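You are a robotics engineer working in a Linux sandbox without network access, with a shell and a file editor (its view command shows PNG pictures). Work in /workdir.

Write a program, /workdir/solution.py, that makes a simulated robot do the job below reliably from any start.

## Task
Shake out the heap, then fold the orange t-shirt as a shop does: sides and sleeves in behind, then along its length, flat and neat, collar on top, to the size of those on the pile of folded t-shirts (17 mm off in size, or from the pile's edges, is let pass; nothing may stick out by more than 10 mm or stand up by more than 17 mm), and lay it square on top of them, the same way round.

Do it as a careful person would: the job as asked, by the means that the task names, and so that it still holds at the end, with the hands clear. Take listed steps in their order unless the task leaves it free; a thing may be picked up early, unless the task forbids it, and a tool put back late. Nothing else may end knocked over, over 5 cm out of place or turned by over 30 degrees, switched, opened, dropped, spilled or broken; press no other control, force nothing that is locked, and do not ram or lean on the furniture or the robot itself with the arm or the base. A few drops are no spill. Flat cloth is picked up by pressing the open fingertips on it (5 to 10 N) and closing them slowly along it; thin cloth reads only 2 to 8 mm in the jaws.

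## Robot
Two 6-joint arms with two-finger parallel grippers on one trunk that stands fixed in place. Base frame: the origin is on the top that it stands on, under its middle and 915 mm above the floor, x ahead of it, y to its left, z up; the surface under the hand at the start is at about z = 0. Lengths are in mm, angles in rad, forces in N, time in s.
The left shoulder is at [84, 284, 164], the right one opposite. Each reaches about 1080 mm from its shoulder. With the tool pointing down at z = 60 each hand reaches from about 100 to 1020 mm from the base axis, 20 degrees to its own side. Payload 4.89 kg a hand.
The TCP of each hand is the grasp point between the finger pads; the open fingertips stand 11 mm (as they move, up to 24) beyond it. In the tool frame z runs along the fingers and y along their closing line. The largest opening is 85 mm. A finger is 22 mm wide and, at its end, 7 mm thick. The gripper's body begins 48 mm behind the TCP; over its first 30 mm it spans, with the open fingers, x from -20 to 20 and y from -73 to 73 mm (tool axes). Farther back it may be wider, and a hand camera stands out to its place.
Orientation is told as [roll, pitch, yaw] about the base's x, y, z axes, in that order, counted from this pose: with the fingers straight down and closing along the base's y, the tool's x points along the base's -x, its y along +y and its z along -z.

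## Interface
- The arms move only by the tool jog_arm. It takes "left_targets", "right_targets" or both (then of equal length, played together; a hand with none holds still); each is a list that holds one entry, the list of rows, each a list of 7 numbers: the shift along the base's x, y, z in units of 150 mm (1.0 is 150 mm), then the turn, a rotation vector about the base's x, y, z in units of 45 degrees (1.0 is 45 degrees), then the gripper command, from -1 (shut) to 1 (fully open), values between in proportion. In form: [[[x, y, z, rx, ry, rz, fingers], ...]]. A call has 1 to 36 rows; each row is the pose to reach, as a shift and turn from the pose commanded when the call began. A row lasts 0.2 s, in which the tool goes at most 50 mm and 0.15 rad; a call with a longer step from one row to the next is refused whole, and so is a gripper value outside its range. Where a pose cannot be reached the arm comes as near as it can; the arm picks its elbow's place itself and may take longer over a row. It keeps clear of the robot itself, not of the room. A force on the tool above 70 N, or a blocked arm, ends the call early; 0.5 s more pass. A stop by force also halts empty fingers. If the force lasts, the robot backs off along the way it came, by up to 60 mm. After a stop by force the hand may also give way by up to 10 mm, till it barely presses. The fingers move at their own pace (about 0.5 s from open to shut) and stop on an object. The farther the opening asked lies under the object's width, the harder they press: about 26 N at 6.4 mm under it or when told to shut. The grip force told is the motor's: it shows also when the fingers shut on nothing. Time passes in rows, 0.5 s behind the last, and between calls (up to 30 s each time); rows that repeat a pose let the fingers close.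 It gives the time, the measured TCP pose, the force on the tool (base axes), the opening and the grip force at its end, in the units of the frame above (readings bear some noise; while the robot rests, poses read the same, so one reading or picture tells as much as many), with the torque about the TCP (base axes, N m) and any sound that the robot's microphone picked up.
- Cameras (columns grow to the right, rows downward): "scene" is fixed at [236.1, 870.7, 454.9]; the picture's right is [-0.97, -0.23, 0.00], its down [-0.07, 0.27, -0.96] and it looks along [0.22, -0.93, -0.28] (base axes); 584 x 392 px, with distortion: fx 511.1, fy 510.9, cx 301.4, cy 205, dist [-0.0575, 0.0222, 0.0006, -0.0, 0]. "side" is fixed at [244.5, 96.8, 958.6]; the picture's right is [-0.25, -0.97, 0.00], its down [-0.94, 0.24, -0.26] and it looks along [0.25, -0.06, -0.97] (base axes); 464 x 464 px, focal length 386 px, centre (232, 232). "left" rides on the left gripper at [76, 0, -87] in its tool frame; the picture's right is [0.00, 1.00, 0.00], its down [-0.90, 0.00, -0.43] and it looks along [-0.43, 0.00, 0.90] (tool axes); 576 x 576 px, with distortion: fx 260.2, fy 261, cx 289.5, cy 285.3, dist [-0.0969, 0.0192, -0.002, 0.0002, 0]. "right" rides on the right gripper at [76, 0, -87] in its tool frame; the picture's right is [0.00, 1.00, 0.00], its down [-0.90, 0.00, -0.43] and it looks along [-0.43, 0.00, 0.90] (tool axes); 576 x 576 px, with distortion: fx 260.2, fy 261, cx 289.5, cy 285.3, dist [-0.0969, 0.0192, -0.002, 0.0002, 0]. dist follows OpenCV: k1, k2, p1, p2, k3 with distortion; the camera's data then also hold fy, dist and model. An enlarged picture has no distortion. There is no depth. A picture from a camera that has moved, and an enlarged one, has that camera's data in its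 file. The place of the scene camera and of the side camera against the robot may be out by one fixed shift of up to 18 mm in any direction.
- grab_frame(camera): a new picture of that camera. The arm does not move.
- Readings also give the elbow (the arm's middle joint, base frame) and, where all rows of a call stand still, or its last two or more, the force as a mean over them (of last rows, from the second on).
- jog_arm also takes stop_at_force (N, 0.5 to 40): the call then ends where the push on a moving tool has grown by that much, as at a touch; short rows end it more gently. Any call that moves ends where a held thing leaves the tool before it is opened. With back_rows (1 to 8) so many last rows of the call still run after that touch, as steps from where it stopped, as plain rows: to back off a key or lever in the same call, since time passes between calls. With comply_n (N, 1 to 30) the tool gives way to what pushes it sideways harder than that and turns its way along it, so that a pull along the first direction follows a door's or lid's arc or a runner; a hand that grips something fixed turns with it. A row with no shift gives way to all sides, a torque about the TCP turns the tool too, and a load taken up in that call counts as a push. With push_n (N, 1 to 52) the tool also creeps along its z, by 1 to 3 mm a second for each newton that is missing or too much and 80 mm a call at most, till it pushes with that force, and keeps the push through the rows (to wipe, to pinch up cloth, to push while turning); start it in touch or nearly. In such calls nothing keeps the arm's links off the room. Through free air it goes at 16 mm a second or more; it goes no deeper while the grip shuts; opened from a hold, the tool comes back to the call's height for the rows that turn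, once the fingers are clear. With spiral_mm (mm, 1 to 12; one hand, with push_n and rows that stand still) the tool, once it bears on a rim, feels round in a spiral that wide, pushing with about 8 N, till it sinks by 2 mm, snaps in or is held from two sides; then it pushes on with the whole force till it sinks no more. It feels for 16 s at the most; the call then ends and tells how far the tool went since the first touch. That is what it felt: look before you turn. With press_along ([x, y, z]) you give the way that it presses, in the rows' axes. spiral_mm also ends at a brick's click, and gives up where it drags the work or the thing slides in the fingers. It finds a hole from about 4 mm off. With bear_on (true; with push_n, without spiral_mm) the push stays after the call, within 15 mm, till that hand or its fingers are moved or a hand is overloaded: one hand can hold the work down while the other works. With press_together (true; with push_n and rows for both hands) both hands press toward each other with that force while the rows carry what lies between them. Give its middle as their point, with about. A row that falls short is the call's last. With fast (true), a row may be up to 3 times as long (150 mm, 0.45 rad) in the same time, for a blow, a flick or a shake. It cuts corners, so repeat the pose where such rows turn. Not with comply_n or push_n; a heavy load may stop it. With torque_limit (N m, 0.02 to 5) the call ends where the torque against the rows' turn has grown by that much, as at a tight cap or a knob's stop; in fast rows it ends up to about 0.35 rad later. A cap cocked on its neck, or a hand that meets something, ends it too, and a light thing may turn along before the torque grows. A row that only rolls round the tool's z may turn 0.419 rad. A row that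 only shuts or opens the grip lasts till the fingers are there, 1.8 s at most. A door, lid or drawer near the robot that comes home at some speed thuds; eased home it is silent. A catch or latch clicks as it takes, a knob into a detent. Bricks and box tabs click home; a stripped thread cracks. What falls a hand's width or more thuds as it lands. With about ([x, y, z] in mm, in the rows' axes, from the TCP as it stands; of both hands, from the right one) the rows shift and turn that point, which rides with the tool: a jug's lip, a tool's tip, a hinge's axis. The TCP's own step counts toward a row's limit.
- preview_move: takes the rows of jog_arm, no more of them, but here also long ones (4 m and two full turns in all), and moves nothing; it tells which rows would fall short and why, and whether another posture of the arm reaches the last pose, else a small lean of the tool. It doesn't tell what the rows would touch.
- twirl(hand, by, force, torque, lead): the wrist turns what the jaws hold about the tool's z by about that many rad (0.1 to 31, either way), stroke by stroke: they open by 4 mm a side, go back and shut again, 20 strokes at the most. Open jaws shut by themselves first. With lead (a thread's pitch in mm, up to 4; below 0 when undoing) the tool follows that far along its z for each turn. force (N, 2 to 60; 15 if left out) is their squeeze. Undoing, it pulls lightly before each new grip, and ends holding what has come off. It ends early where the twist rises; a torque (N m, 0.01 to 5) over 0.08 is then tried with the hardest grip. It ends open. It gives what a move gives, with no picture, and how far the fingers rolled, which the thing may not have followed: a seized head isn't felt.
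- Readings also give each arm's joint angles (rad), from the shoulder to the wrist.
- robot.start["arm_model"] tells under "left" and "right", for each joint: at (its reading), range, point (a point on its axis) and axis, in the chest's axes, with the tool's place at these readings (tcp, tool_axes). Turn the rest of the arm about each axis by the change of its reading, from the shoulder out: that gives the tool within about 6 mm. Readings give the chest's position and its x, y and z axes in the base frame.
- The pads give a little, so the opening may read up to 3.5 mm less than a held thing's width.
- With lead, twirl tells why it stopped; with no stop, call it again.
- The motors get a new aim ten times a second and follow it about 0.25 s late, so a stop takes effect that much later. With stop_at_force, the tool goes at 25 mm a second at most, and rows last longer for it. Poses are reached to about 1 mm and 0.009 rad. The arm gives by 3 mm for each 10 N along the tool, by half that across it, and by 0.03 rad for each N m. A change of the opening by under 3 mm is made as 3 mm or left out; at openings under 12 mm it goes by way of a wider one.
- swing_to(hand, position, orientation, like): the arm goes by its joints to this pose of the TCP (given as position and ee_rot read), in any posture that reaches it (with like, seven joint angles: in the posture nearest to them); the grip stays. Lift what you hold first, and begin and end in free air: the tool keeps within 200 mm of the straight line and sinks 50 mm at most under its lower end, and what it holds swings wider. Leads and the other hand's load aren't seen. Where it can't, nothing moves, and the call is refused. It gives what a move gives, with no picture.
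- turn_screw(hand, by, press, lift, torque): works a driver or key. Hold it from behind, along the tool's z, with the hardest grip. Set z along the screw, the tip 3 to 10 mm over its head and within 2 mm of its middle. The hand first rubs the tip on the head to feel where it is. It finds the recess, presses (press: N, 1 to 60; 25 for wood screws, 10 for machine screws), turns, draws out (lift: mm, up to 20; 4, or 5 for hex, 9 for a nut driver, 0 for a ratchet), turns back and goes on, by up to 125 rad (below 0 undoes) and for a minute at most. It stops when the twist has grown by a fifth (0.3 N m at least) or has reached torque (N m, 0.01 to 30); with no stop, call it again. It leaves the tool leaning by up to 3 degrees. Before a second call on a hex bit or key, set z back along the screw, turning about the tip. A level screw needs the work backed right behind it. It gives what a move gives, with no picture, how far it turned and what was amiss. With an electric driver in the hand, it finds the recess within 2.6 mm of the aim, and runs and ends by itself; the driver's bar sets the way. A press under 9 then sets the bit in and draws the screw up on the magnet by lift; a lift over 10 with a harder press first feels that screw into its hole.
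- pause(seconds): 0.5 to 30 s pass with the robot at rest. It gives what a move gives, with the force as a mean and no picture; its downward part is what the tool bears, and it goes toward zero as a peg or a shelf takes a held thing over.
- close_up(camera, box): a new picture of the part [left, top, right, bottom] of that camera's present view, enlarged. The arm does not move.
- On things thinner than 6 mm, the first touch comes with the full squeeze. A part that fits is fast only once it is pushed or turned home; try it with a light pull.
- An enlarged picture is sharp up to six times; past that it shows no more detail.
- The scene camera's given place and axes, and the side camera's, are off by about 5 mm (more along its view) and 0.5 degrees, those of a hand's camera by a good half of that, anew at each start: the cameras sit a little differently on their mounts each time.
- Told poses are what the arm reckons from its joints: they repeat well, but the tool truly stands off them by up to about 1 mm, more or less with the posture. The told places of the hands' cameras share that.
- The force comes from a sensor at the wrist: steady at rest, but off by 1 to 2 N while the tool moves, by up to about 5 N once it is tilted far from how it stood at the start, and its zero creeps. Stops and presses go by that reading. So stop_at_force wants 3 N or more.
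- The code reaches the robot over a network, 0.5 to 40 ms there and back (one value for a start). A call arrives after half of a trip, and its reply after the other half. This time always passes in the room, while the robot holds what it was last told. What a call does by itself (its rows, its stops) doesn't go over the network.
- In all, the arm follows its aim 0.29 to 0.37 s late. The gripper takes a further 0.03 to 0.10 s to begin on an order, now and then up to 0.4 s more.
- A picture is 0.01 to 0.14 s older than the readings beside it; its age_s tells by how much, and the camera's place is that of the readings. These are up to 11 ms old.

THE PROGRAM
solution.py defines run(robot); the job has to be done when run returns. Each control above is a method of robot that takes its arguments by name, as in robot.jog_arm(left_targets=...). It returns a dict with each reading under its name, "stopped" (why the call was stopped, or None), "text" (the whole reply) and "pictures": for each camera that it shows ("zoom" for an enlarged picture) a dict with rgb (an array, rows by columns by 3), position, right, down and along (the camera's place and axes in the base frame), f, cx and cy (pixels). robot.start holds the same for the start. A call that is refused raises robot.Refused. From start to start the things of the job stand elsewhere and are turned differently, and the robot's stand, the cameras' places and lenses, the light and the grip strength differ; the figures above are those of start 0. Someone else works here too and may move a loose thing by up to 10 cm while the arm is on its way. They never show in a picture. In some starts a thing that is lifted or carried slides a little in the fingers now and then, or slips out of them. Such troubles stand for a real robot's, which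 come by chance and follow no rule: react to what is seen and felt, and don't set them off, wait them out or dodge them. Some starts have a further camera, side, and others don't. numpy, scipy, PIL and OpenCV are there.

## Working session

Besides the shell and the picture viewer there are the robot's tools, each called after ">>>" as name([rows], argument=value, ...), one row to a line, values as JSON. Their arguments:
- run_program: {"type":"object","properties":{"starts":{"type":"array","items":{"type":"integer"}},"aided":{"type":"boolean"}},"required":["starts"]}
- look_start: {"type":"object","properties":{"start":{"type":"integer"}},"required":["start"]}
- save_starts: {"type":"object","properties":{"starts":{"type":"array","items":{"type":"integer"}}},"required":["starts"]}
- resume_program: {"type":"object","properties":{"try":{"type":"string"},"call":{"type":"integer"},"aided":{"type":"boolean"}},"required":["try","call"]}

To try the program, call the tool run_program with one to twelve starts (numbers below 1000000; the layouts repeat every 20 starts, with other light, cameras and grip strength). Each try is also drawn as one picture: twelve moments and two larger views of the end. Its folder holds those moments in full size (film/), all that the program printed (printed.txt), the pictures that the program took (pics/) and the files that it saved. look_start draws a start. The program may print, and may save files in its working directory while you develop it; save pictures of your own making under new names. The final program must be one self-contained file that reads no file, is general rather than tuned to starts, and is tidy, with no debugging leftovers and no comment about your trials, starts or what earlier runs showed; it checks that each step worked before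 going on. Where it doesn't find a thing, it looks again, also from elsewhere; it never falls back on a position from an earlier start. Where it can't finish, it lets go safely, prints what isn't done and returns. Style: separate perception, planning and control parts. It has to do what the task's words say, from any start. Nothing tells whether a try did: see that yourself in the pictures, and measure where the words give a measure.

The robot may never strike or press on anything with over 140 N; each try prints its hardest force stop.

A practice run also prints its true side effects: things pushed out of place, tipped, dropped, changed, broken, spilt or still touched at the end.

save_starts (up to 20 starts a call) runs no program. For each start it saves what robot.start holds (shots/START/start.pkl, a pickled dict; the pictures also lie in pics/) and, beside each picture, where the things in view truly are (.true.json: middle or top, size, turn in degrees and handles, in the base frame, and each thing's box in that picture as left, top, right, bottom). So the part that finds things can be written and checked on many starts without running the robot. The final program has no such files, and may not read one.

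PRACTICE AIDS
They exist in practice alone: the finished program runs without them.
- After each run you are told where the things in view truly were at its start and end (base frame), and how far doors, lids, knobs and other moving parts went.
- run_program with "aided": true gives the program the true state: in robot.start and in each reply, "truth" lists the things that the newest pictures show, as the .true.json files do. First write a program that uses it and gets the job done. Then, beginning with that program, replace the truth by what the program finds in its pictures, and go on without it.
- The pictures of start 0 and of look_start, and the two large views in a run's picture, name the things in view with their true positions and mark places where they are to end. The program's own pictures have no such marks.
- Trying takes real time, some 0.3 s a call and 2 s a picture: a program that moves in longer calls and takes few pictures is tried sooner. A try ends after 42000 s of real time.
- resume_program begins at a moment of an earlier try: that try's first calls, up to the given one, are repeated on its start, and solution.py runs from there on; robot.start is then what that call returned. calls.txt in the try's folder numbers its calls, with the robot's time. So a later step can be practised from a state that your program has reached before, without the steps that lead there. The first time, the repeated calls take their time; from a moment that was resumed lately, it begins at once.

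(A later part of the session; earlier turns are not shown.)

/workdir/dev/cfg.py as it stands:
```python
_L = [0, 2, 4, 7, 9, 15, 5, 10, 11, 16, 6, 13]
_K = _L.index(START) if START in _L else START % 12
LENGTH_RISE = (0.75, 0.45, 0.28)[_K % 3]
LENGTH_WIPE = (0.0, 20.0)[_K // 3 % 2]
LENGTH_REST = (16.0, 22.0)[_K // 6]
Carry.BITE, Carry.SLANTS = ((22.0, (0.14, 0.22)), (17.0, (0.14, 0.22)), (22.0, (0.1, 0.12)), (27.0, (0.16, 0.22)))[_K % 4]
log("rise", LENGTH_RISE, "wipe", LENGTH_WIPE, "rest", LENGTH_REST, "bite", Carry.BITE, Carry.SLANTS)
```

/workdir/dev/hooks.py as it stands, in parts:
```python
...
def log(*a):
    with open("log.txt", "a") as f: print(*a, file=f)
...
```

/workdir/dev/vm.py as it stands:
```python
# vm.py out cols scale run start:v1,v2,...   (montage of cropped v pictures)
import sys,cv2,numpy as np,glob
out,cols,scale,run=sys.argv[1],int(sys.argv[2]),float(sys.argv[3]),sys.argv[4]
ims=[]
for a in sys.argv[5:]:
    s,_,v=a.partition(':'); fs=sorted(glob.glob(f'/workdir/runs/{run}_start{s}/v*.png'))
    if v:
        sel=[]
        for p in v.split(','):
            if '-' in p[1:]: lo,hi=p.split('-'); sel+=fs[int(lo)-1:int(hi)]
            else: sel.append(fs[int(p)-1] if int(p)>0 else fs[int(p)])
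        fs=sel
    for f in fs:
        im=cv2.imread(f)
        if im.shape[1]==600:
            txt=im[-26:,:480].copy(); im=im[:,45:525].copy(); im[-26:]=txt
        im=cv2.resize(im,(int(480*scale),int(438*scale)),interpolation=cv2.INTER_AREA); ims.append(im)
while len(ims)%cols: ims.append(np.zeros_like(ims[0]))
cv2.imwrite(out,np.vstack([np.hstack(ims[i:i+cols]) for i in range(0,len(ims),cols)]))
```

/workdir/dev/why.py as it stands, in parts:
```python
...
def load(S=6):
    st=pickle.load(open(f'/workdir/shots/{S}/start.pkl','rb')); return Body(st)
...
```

View /tmp/m.png

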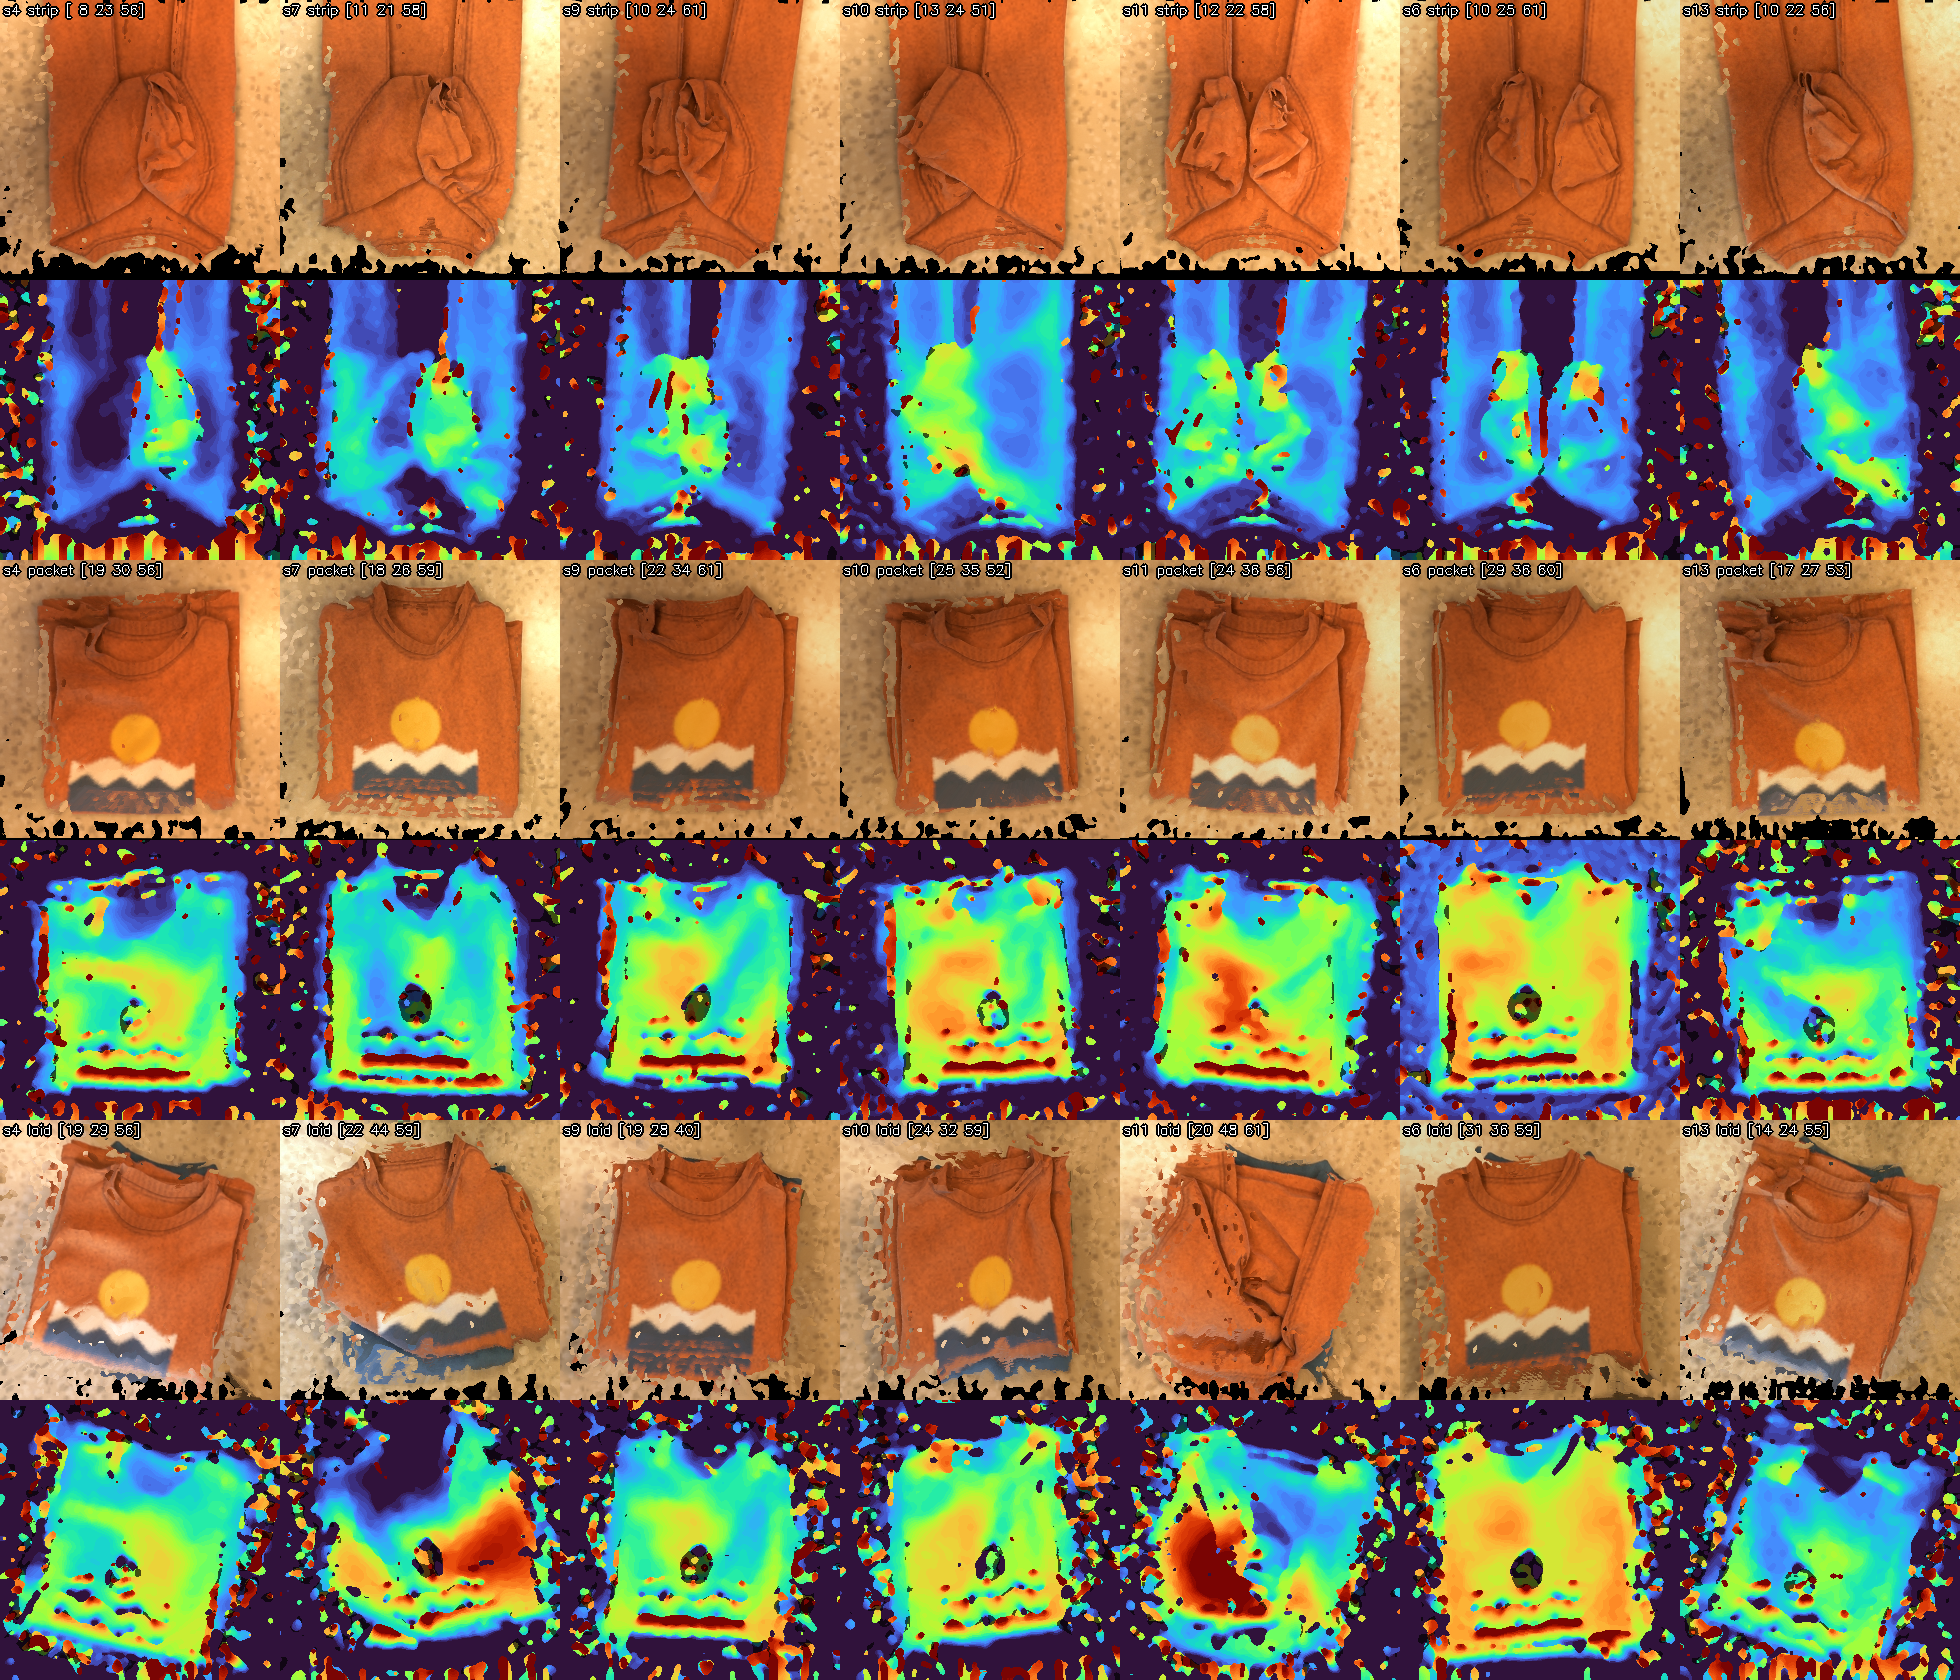

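```bash
cd /workdir && cat > dev/foldstat.py <<'E'
import re,sys,glob,numpy as np
for d in sorted(glob.glob(f'/workdir/runs/{sys.argv[1]}_start*')):
    L=open(d+'/log.txt').read().splitlines(); out=[d.split('start')[1].rjust(3),L[0][:60]]
    def truth(i):
        for l in L[i+1:]:
            if 'truth' in l:
                m=re.match(r'\s*truth (\[\[.*?\]\]) neck (\[.*?\]) open \S+ top (\S+)',l); return np.array(eval(m[1])),np.array(eval(m[2])),float(m[3])
    for i,l in enumerate(L):
        m=re.search(r'v\d+ (strip|packet|\d+ x \d+ off)',l)
        if m and l.startswith('  v'):
            c,n,top=truth(i); t=' '.join(l.split()[3:]).replace(' Fold','')
            out.append(f"\n      {t}: hem x {c[0,0]} {c[1,0]} neck {n[0]:.0f} top {top:.0f}")
        if l.startswith('[pinched') or l.startswith('[hold'): w=re.findall(r' w([\d.]+)',l); out.append('('+'/'.join(w)+')') if len(out)>2 else 0
    if len(out)>2: print(*out)
E
python3 dev/foldstat.py 016
```

```text
 10 rise 0.45 wipe 0.0 rest 22.0 bite 27.0 (0.16, 0.22) 
      strip 174 x 437 ->218: hem x 565 572 neck 147 top 36 (4.1/6.1) (3.7/2.7) 
      packet 182 x 209: hem x 573 585 neck 571 top 41 (6.1/6.1) (6.1/6.1) (4.8/6.1) (4.4/5.1) (4.4/5.1) 
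      185 x 210 off 5 -1 0: hem x 397 419 neck 401 top 85
 11 rise 0.28 wipe 0.0 rest 22.0 bite 22.0 (0.14, 0.22) 
      strip 190 x 437 ->220: hem x 560 553 neck 132 top 47 (5.2/5.6) (3.1/3.1) 
      packet 200 x 211: hem x 584 574 neck 558 top 45 (6.6/4.9) (6.6/4.9) (5.9/4.9) (5.9/4.9) (4.9/4.9) 
      203 x 241 off -16 8 -8: hem x 393 362 neck 309 top 106
 13 rise 0.28 wipe 20.0 rest 22.0 bite 27.0 (0.16, 0.22) 
      strip 184 x 444 ->222: hem x 564 569 neck 143 top 37 (3.1/3.8) (3.1/3.8) 
      packet 192 x 214: hem x 588 591 neck 573 top 42 (6.6/3.8) (6.6/3.8) (6.3/3.8) (5.9/3.8) (5.2/3.8) 
      189 x 205 off 2 -1 -3: hem x 410 378 neck 379 top 78
 15 rise 0.28 wipe 20.0 rest 16.0 bite 17.0 (0.14, 0.22) 
      strip 181 x 439 ->221: hem x 565 564 neck 143 top 37 (3.2/4.4) (3.2/4.0) 
      packet 189 x 219: hem x 607 599 neck 573 top 41
 16 rise 0.75 wipe 20.0 rest 22.0 bite 17.0 (0.14, 0.22) 
      strip 188 x 439 ->221: hem x 573 560 neck 142 top 37 (4.0/4.4) (3.6/4.4) 
      packet 200 x 215: hem x 573 561 neck 587 top 41
  2 rise 0.45 wipe 0.0 rest 16.0 bite 17.0 (0.14, 0.22) 
      strip 191 x 446 ->219: hem x 549 561 neck 139 top 42 (6.3/4.9) (3.5/3.1) 
      packet 198 x 220: hem x 583 597 neck 543 top 51
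  4 rise 0.28 wipe 0.0 rest 16.0 bite 22.0 (0.1, 0.12) 
      strip 185 x 429 ->222: hem x 562 564 neck 143 top 36 (5.7/4.9) (3.0/4.9) 
      packet 194 x 211: hem x 597 604 neck 577 top 37 (7.2/7.2) (7.2/7.2) (7.2/7.2) (6.8/6.8) (6.8/6.8) 
      201 x 202 off 2 3 -3: hem x 390 368 neck 363 top 78
  6 rise 0.45 wipe 20.0 rest 22.0 bite 22.0 (0.1, 0.12) 
      strip 192 x 440 ->223: hem x 566 556 neck 137 top 41 (3.6/4.5) (3.6/4.5) 
      packet 198 x 223: hem x 574 563 neck 589 top 36 (5.1/3.3) (5.1/3.3) (4.8/3.3) (4.8/2.7) (4.8/2.7) 
      204 x 228 off -7 0 -2: hem x 361 354 neck 369 top 73
  7 rise 0.75 wipe 20.0 rest 16.0 bite 27.0 (0.16, 0.22) 
      strip 193 x 445 ->225: hem x 566 566 neck 136 top 45 (5.7/5.7) (5.3/5.7) 
      packet 200 x 230: hem x 558 558 neck 593 top 34 (4.9/4.2) (4.9/4.2) (4.6/4.2) (4.6/4.2) (4.6/3.4) 
      221 x 216 off 13 -17 -5: hem x 363 377 neck 418 top 94
  9 rise 0.45 wipe 20.0 rest 16.0 bite 22.0 (0.14, 0.22) 
      strip 180 x 438 ->219: hem x 568 556 neck 141 top 45 (5.4/3.7) (3.1/3.1) 
      packet 187 x 212: hem x 571 561 neck 575 top 41 (6.1/5.1) (6.1/5.1) (6.1/5.1) (6.1/4.8) (6.1/4.8) 
      188 x 218 off -2 -0 0: hem x 387 371 neck 387 top 80
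```

```bash
cd /workdir && tail -12 runs/016_start0/log.txt | cut -c1-220; tail -5 runs/016_start0/calls.txt | cut -c1-200; echo; grep -B3 -A6 "limit at 70" runs/016_start5/log.txt | cut -c1-200 | head -30; python3 dev/vm.py /tmp/m.png 5 0.55 016 0:4-4 5:3-9 6:3-4
```

```text
[pinched] t=44.3 real=685 L [543, 134, 25] F[1.0, -1.0, 3.2] w2.8 R [523, -155, 26] F[1.1, 0.4, 3.8] w2.0
[hold] t=46.5 real=733 L [336, 188, 515] F[0.2, -0.1, -0.4] w2.8 R [333, -98, 515] F[0.0, 0.1, 0.0] w2.0
[hold] t=53.7 real=890 L [553, 188, 32] F[-0.5, 0.0, 0.2] w2.8 R [549, -98, 33] F[-0.2, 0.1, 0.3] w2.0
    sides [166, 166, 164, 164, 196, 186] [159, 161, 163, 165, 200, 187]
    !! 36 preview None  every row is in reach
    room 36 {'left': -2, 'right': -2}
  v4 s0 v4 m1194 b8 s50 f0 side 1 90 Fold
    truth [[569, 197, 10], [564, -119, 8], [232, -192, 5], [246, 207, 1]] neck [139.0, 47.0, 3.0] open 0.96 top 31.0 hull [[564, -119, 8], [569, 197, 10], [208, 237, 13], [222, -185, 8]]
SETBACK-retry grip
[pinched] t=67.3 real=1080 L [549, 178, 26] F[0.1, 1.3, 3.3] w3.6 R [249, 233, 28] F[0.0, 2.2, 8.2] w0.8
    !! 41 jog_arm 68.5 stopped in row 4 (right hand): the held thing left the tool; the commanded pose is now the measured one
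SETBACK stopped in row 4 (right hand): the held thing left the tool; the commanded pose is now the measured one
39 65.0 s jog_arm
40 67.3 s jog_arm
41 68.5 s jog_arm
42 69.6 s pause
43 71.8 s jog_arm

    room 18 {'right': 1}
  v6 s5 v6 m390 b176 s179 f1 Dangle
    truth [[255, -216, 11], [441, -67, 2], [339, 248, 3], [440, -10, 1]] neck [319.0, 200.0, 2.0] open 0.5 top 38.0 hull [[471, -51, 14], [348, 242, 3], [230, 253, 12], [238, -228, 10]]
    !! 55 jog_arm 90.6 stopped in row 5 (right hand): the force on the tool passed its limit at 70 N (the readings are from after the stop); the commanded pose is now the me
SETBACK stopped in row 5 (right hand): the force on the tool passed its limit at 70 N (the readings are from after the stop); the commanded pose is now the measured one
    !! 61 preview None  right hand would fall short: row 1, 2, 3, 4 (row 1: joint 6 at its end (1 is at the shoulder); short by 126.0 mm and 0.576 rad; another posture of the arm reaches the las
    preview refuses
    !! 62 preview None  every row is in reach
    room 14 {'right': 30}
  v7 s5 v7 m432 b178 s179 f1 Dangle
    truth [[254, -222, 11], [440, -70, 2], [339, 242, 3], [437, -12, 1]] neck [319.0, 195.0, 2.0] open 0.5 top 38.0 hull [[470, -53, 13], [349, 236, 3], [229, 246, 12], [236, -231, 6]]
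```

View /tmp/m.png

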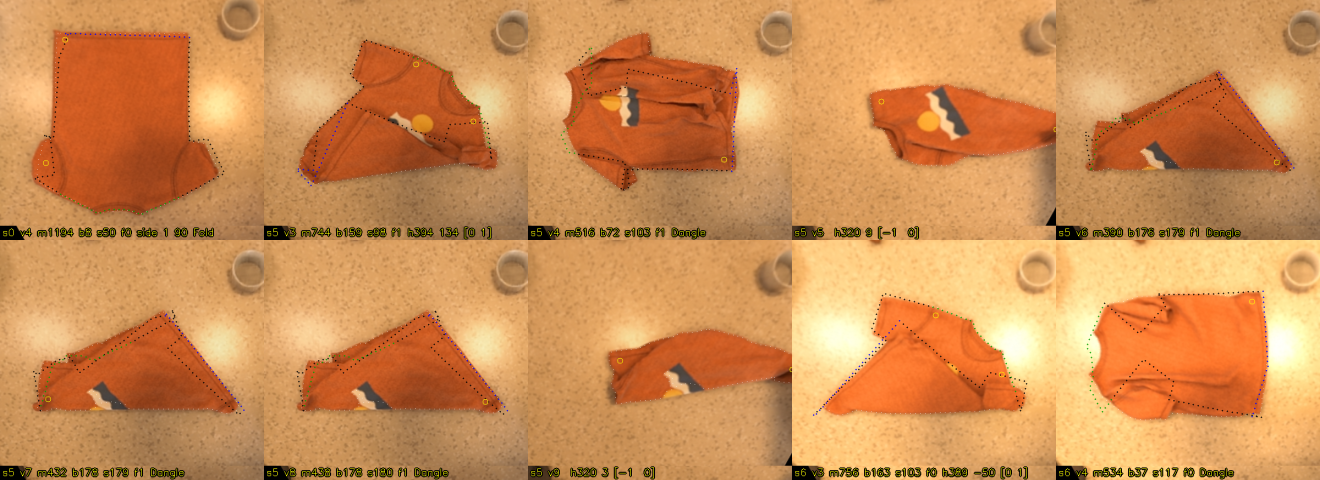

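```bash
cd /workdir && python3 - <<'E'
import pickle,cv2,numpy as np
rows=[]
for s in (9,6,10,4):
    m,p=pickle.load(open(f'runs/016_start{s}/laid.pkl','rb'))
    a=cv2.resize(p[0]['rgb'][::-1,::-1,::-1],(400,400)); b=cv2.resize(cv2.imread(f'runs/016_start{s}/laid_side.png'),(400,400))
    c=cv2.resize(cv2.imread(f'runs/016_start{s}/carry3_right.png'),(400,400))
    rows.append(np.vstack([a,b,c]))
cv2.imwrite('/tmp/m.png',np.hstack(rows))
E
grep -h widths runs/016_start*/log.txt | paste - - | cut -c1-120; ls runs/016_start9/pics | tail -4; python3 - <<'E'
import json,glob
f=sorted(glob.glob('/workdir/shots/1/pics/*.true.json'))
for x in f:
    for o in json.load(open(x))['things']:
        if 'shirt' in o['name'] and 'scene' in x or 'side' in x and 'folded' in o['name']: print(x[-20:],o)
E
```

```text
    widths [181, 181, 179, 173, 171, 165]	    widths [182, 182, 182, 184, 183, 183]
    widths [198, 202, 193, 189, 185, 183]	    widths [0, 0, 104, 202, 204, 202]
    widths [194, 190, 184, 182, 180, 177]	    widths [0, 0, 192, 193, 193, 195]
    widths [188, 188, 183, 179, 178, 177]	    widths [0, 0, 190, 190, 190, 187]
    widths [191, 195, 191, 190, 185, 179]	    widths [197, 205, 203, 201, 201, 200]
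    widths [188, 191, 190, 192, 196, 198]	    widths [0, 0, 200, 198, 200, 193]
    widths [193, 193, 187, 185, 183, 181]	    widths [0, 0, 193, 195, 195, 199]
    widths [199, 195, 193, 193, 191, 191]	    widths [194, 195, 197, 199, 205, 201]
    widths [197, 197, 197, 197, 191, 189]	    widths [198, 205, 201, 201, 201, 183]
    widths [190, 186, 182, 180, 174, 174]	    widths [178, 189, 187, 189, 189, 189]
129_left.json
129_left.png
130_zoom.json
130_zoom.png
/000_scene.true.json {'name': 'orange t-shirt', 'centre': [354.0, 77.0, 32.0], 'corners': [[454.0, 148.0, 4.0], [405.0, 178.0, 4.0], [237.0, 29.0, 8.0], [310.0, -22.0, 2.0]], 'top_z': 111.0, 'own_corners': [[350.0, 156.0, 1.0], [358.0, 84.0, 1.0], [256.0, 28.0, 1.0], [431.0, 132.0, 1.0]], 'lies_open': 0.21, 'neck': [332.0, -7.0, 5.0], 'box': [219, 261, 325, 350]}
/000_scene.true.json {'name': 'folded blue t-shirt', 'centre': [306.0, 584.0, 31.0], 'size': [189.0, 229.0, 21.0], 'yaw': -67.0, 'tilt': 0, 'foot_top_z': [21.0, 42.0]}
/000_scene.true.json {'name': 'folded green t-shirt', 'centre': [302.0, 539.0, 10.0], 'size': [189.0, 229.0, 21.0], 'yaw': -87.0, 'tilt': 0, 'foot_top_z': [-2.0, 22.0], 'box': [477, 299, 559, 357]}
s/000_side.true.json {'name': 'folded blue t-shirt', 'centre': [306.0, 584.0, 31.0], 'size': [189.0, 229.0, 21.0], 'yaw': -67.0, 'tilt': 0, 'foot_top_z': [21.0, 42.0], 'box': [0, 255, 89, 362]}
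s/000_side.true.json {'name': 'folded green t-shirt', 'centre': [302.0, 539.0, 10.0], 'size': [189.0, 229.0, 21.0], 'yaw': -87.0, 'tilt': 0, 'foot_top_z': [-2.0, 22.0], 'box': [39, 260, 102, 358]}
```

View /tmp/m.png

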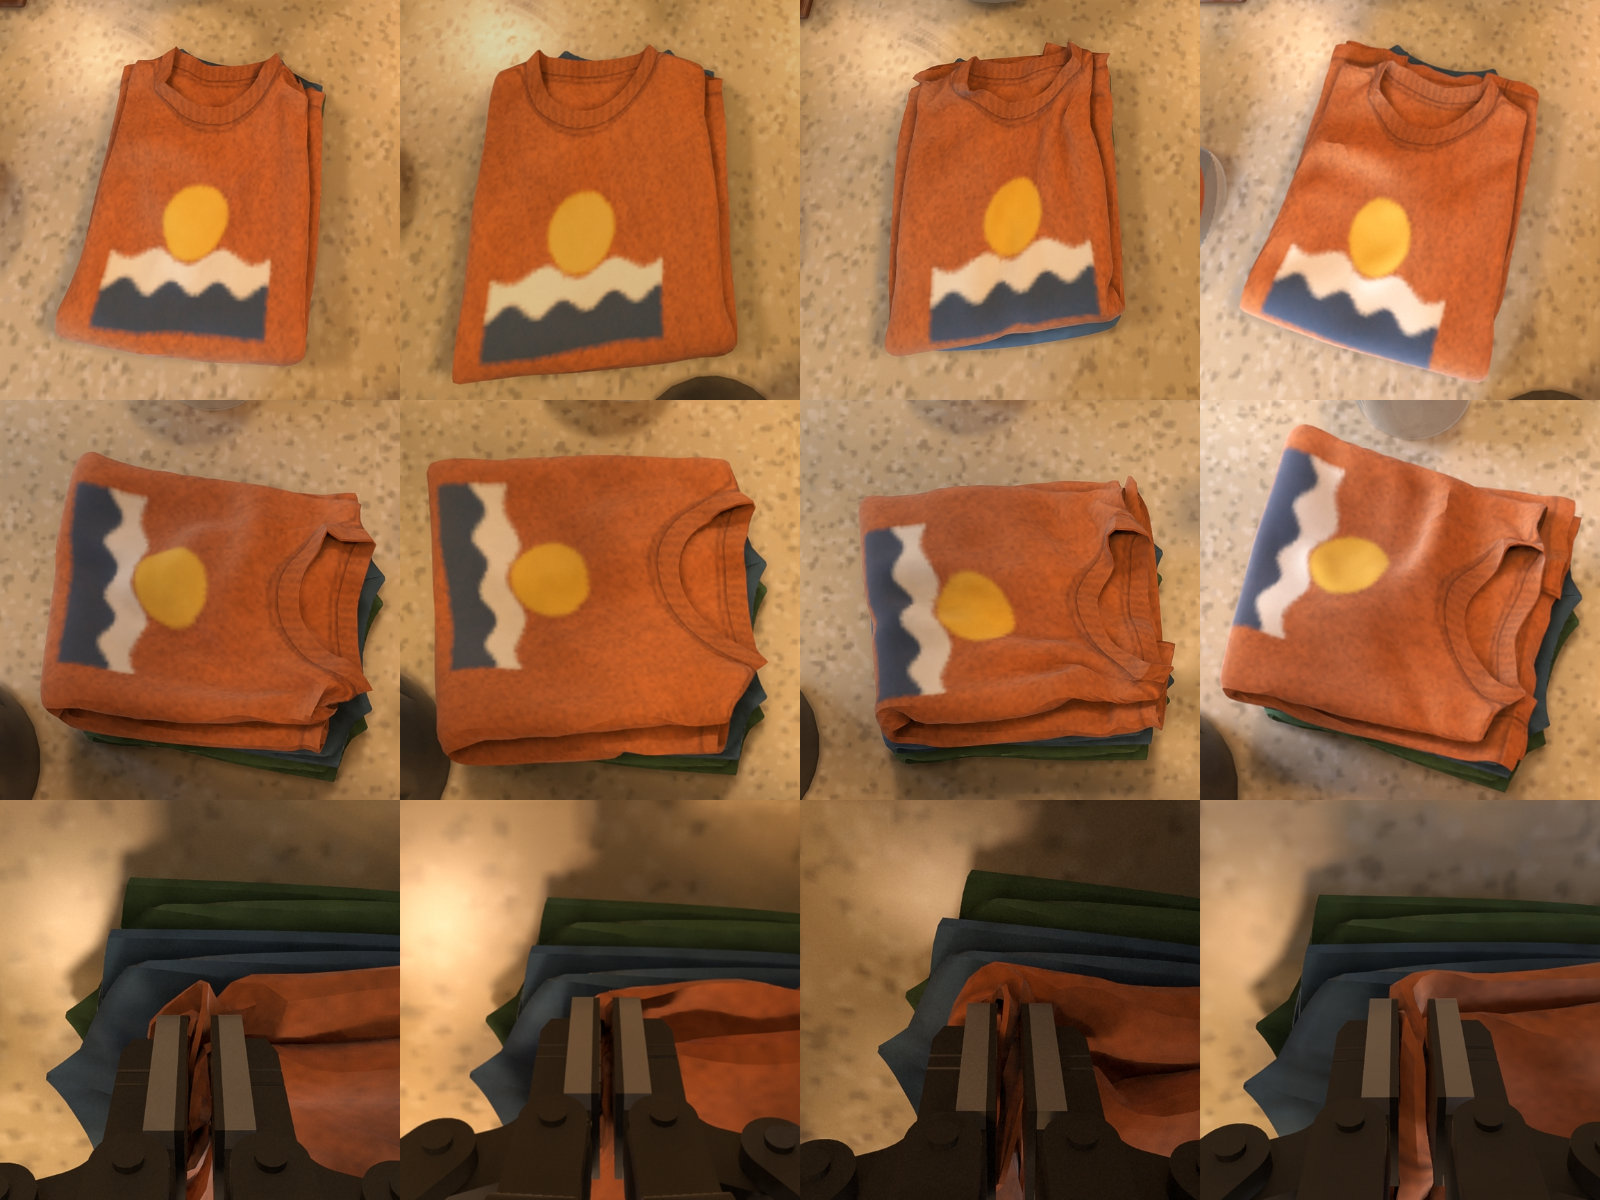

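```bash
cd /workdir && cat build.sh && wc -l src/*.py dev/*.py
```

```text
#!/bin/sh
cd /workdir
if [ "$1" = final ]; then cat src/*.py > solution.py; else cat src/*.py dev/hooks.py dev/cfg.py $2 > solution.py; fi
python3 -c "compile(open('/workdir/solution.py').read(),'s','exec')" && wc -l solution.py
    45 src/a_base.py
   295 src/b_cam.py
   158 src/c_arms.py
   340 src/d_plan.py
   101 src/e_rig.py
   167 src/f_job.py
    19 dev/body.py
    38 dev/carry_search.py
     7 dev/cfg.py
    17 dev/e1.py
    20 dev/e2.py
    64 dev/e3.py
   271 dev/e4.py
    33 dev/e5.py
    33 dev/e6.py
     6 dev/ed.py
    14 dev/foldstat.py
   143 dev/hooks.py
    31 dev/kin.py
   140 dev/lib0.py
   162 dev/match.py
    58 dev/mock.py
    15 dev/mont.py
    14 dev/orth.py
    36 dev/relief.py
    19 dev/scans.py
    20 dev/smoke.py
    22 dev/states.py
    19 dev/vm.py
    29 dev/why.py
  2336 total
```

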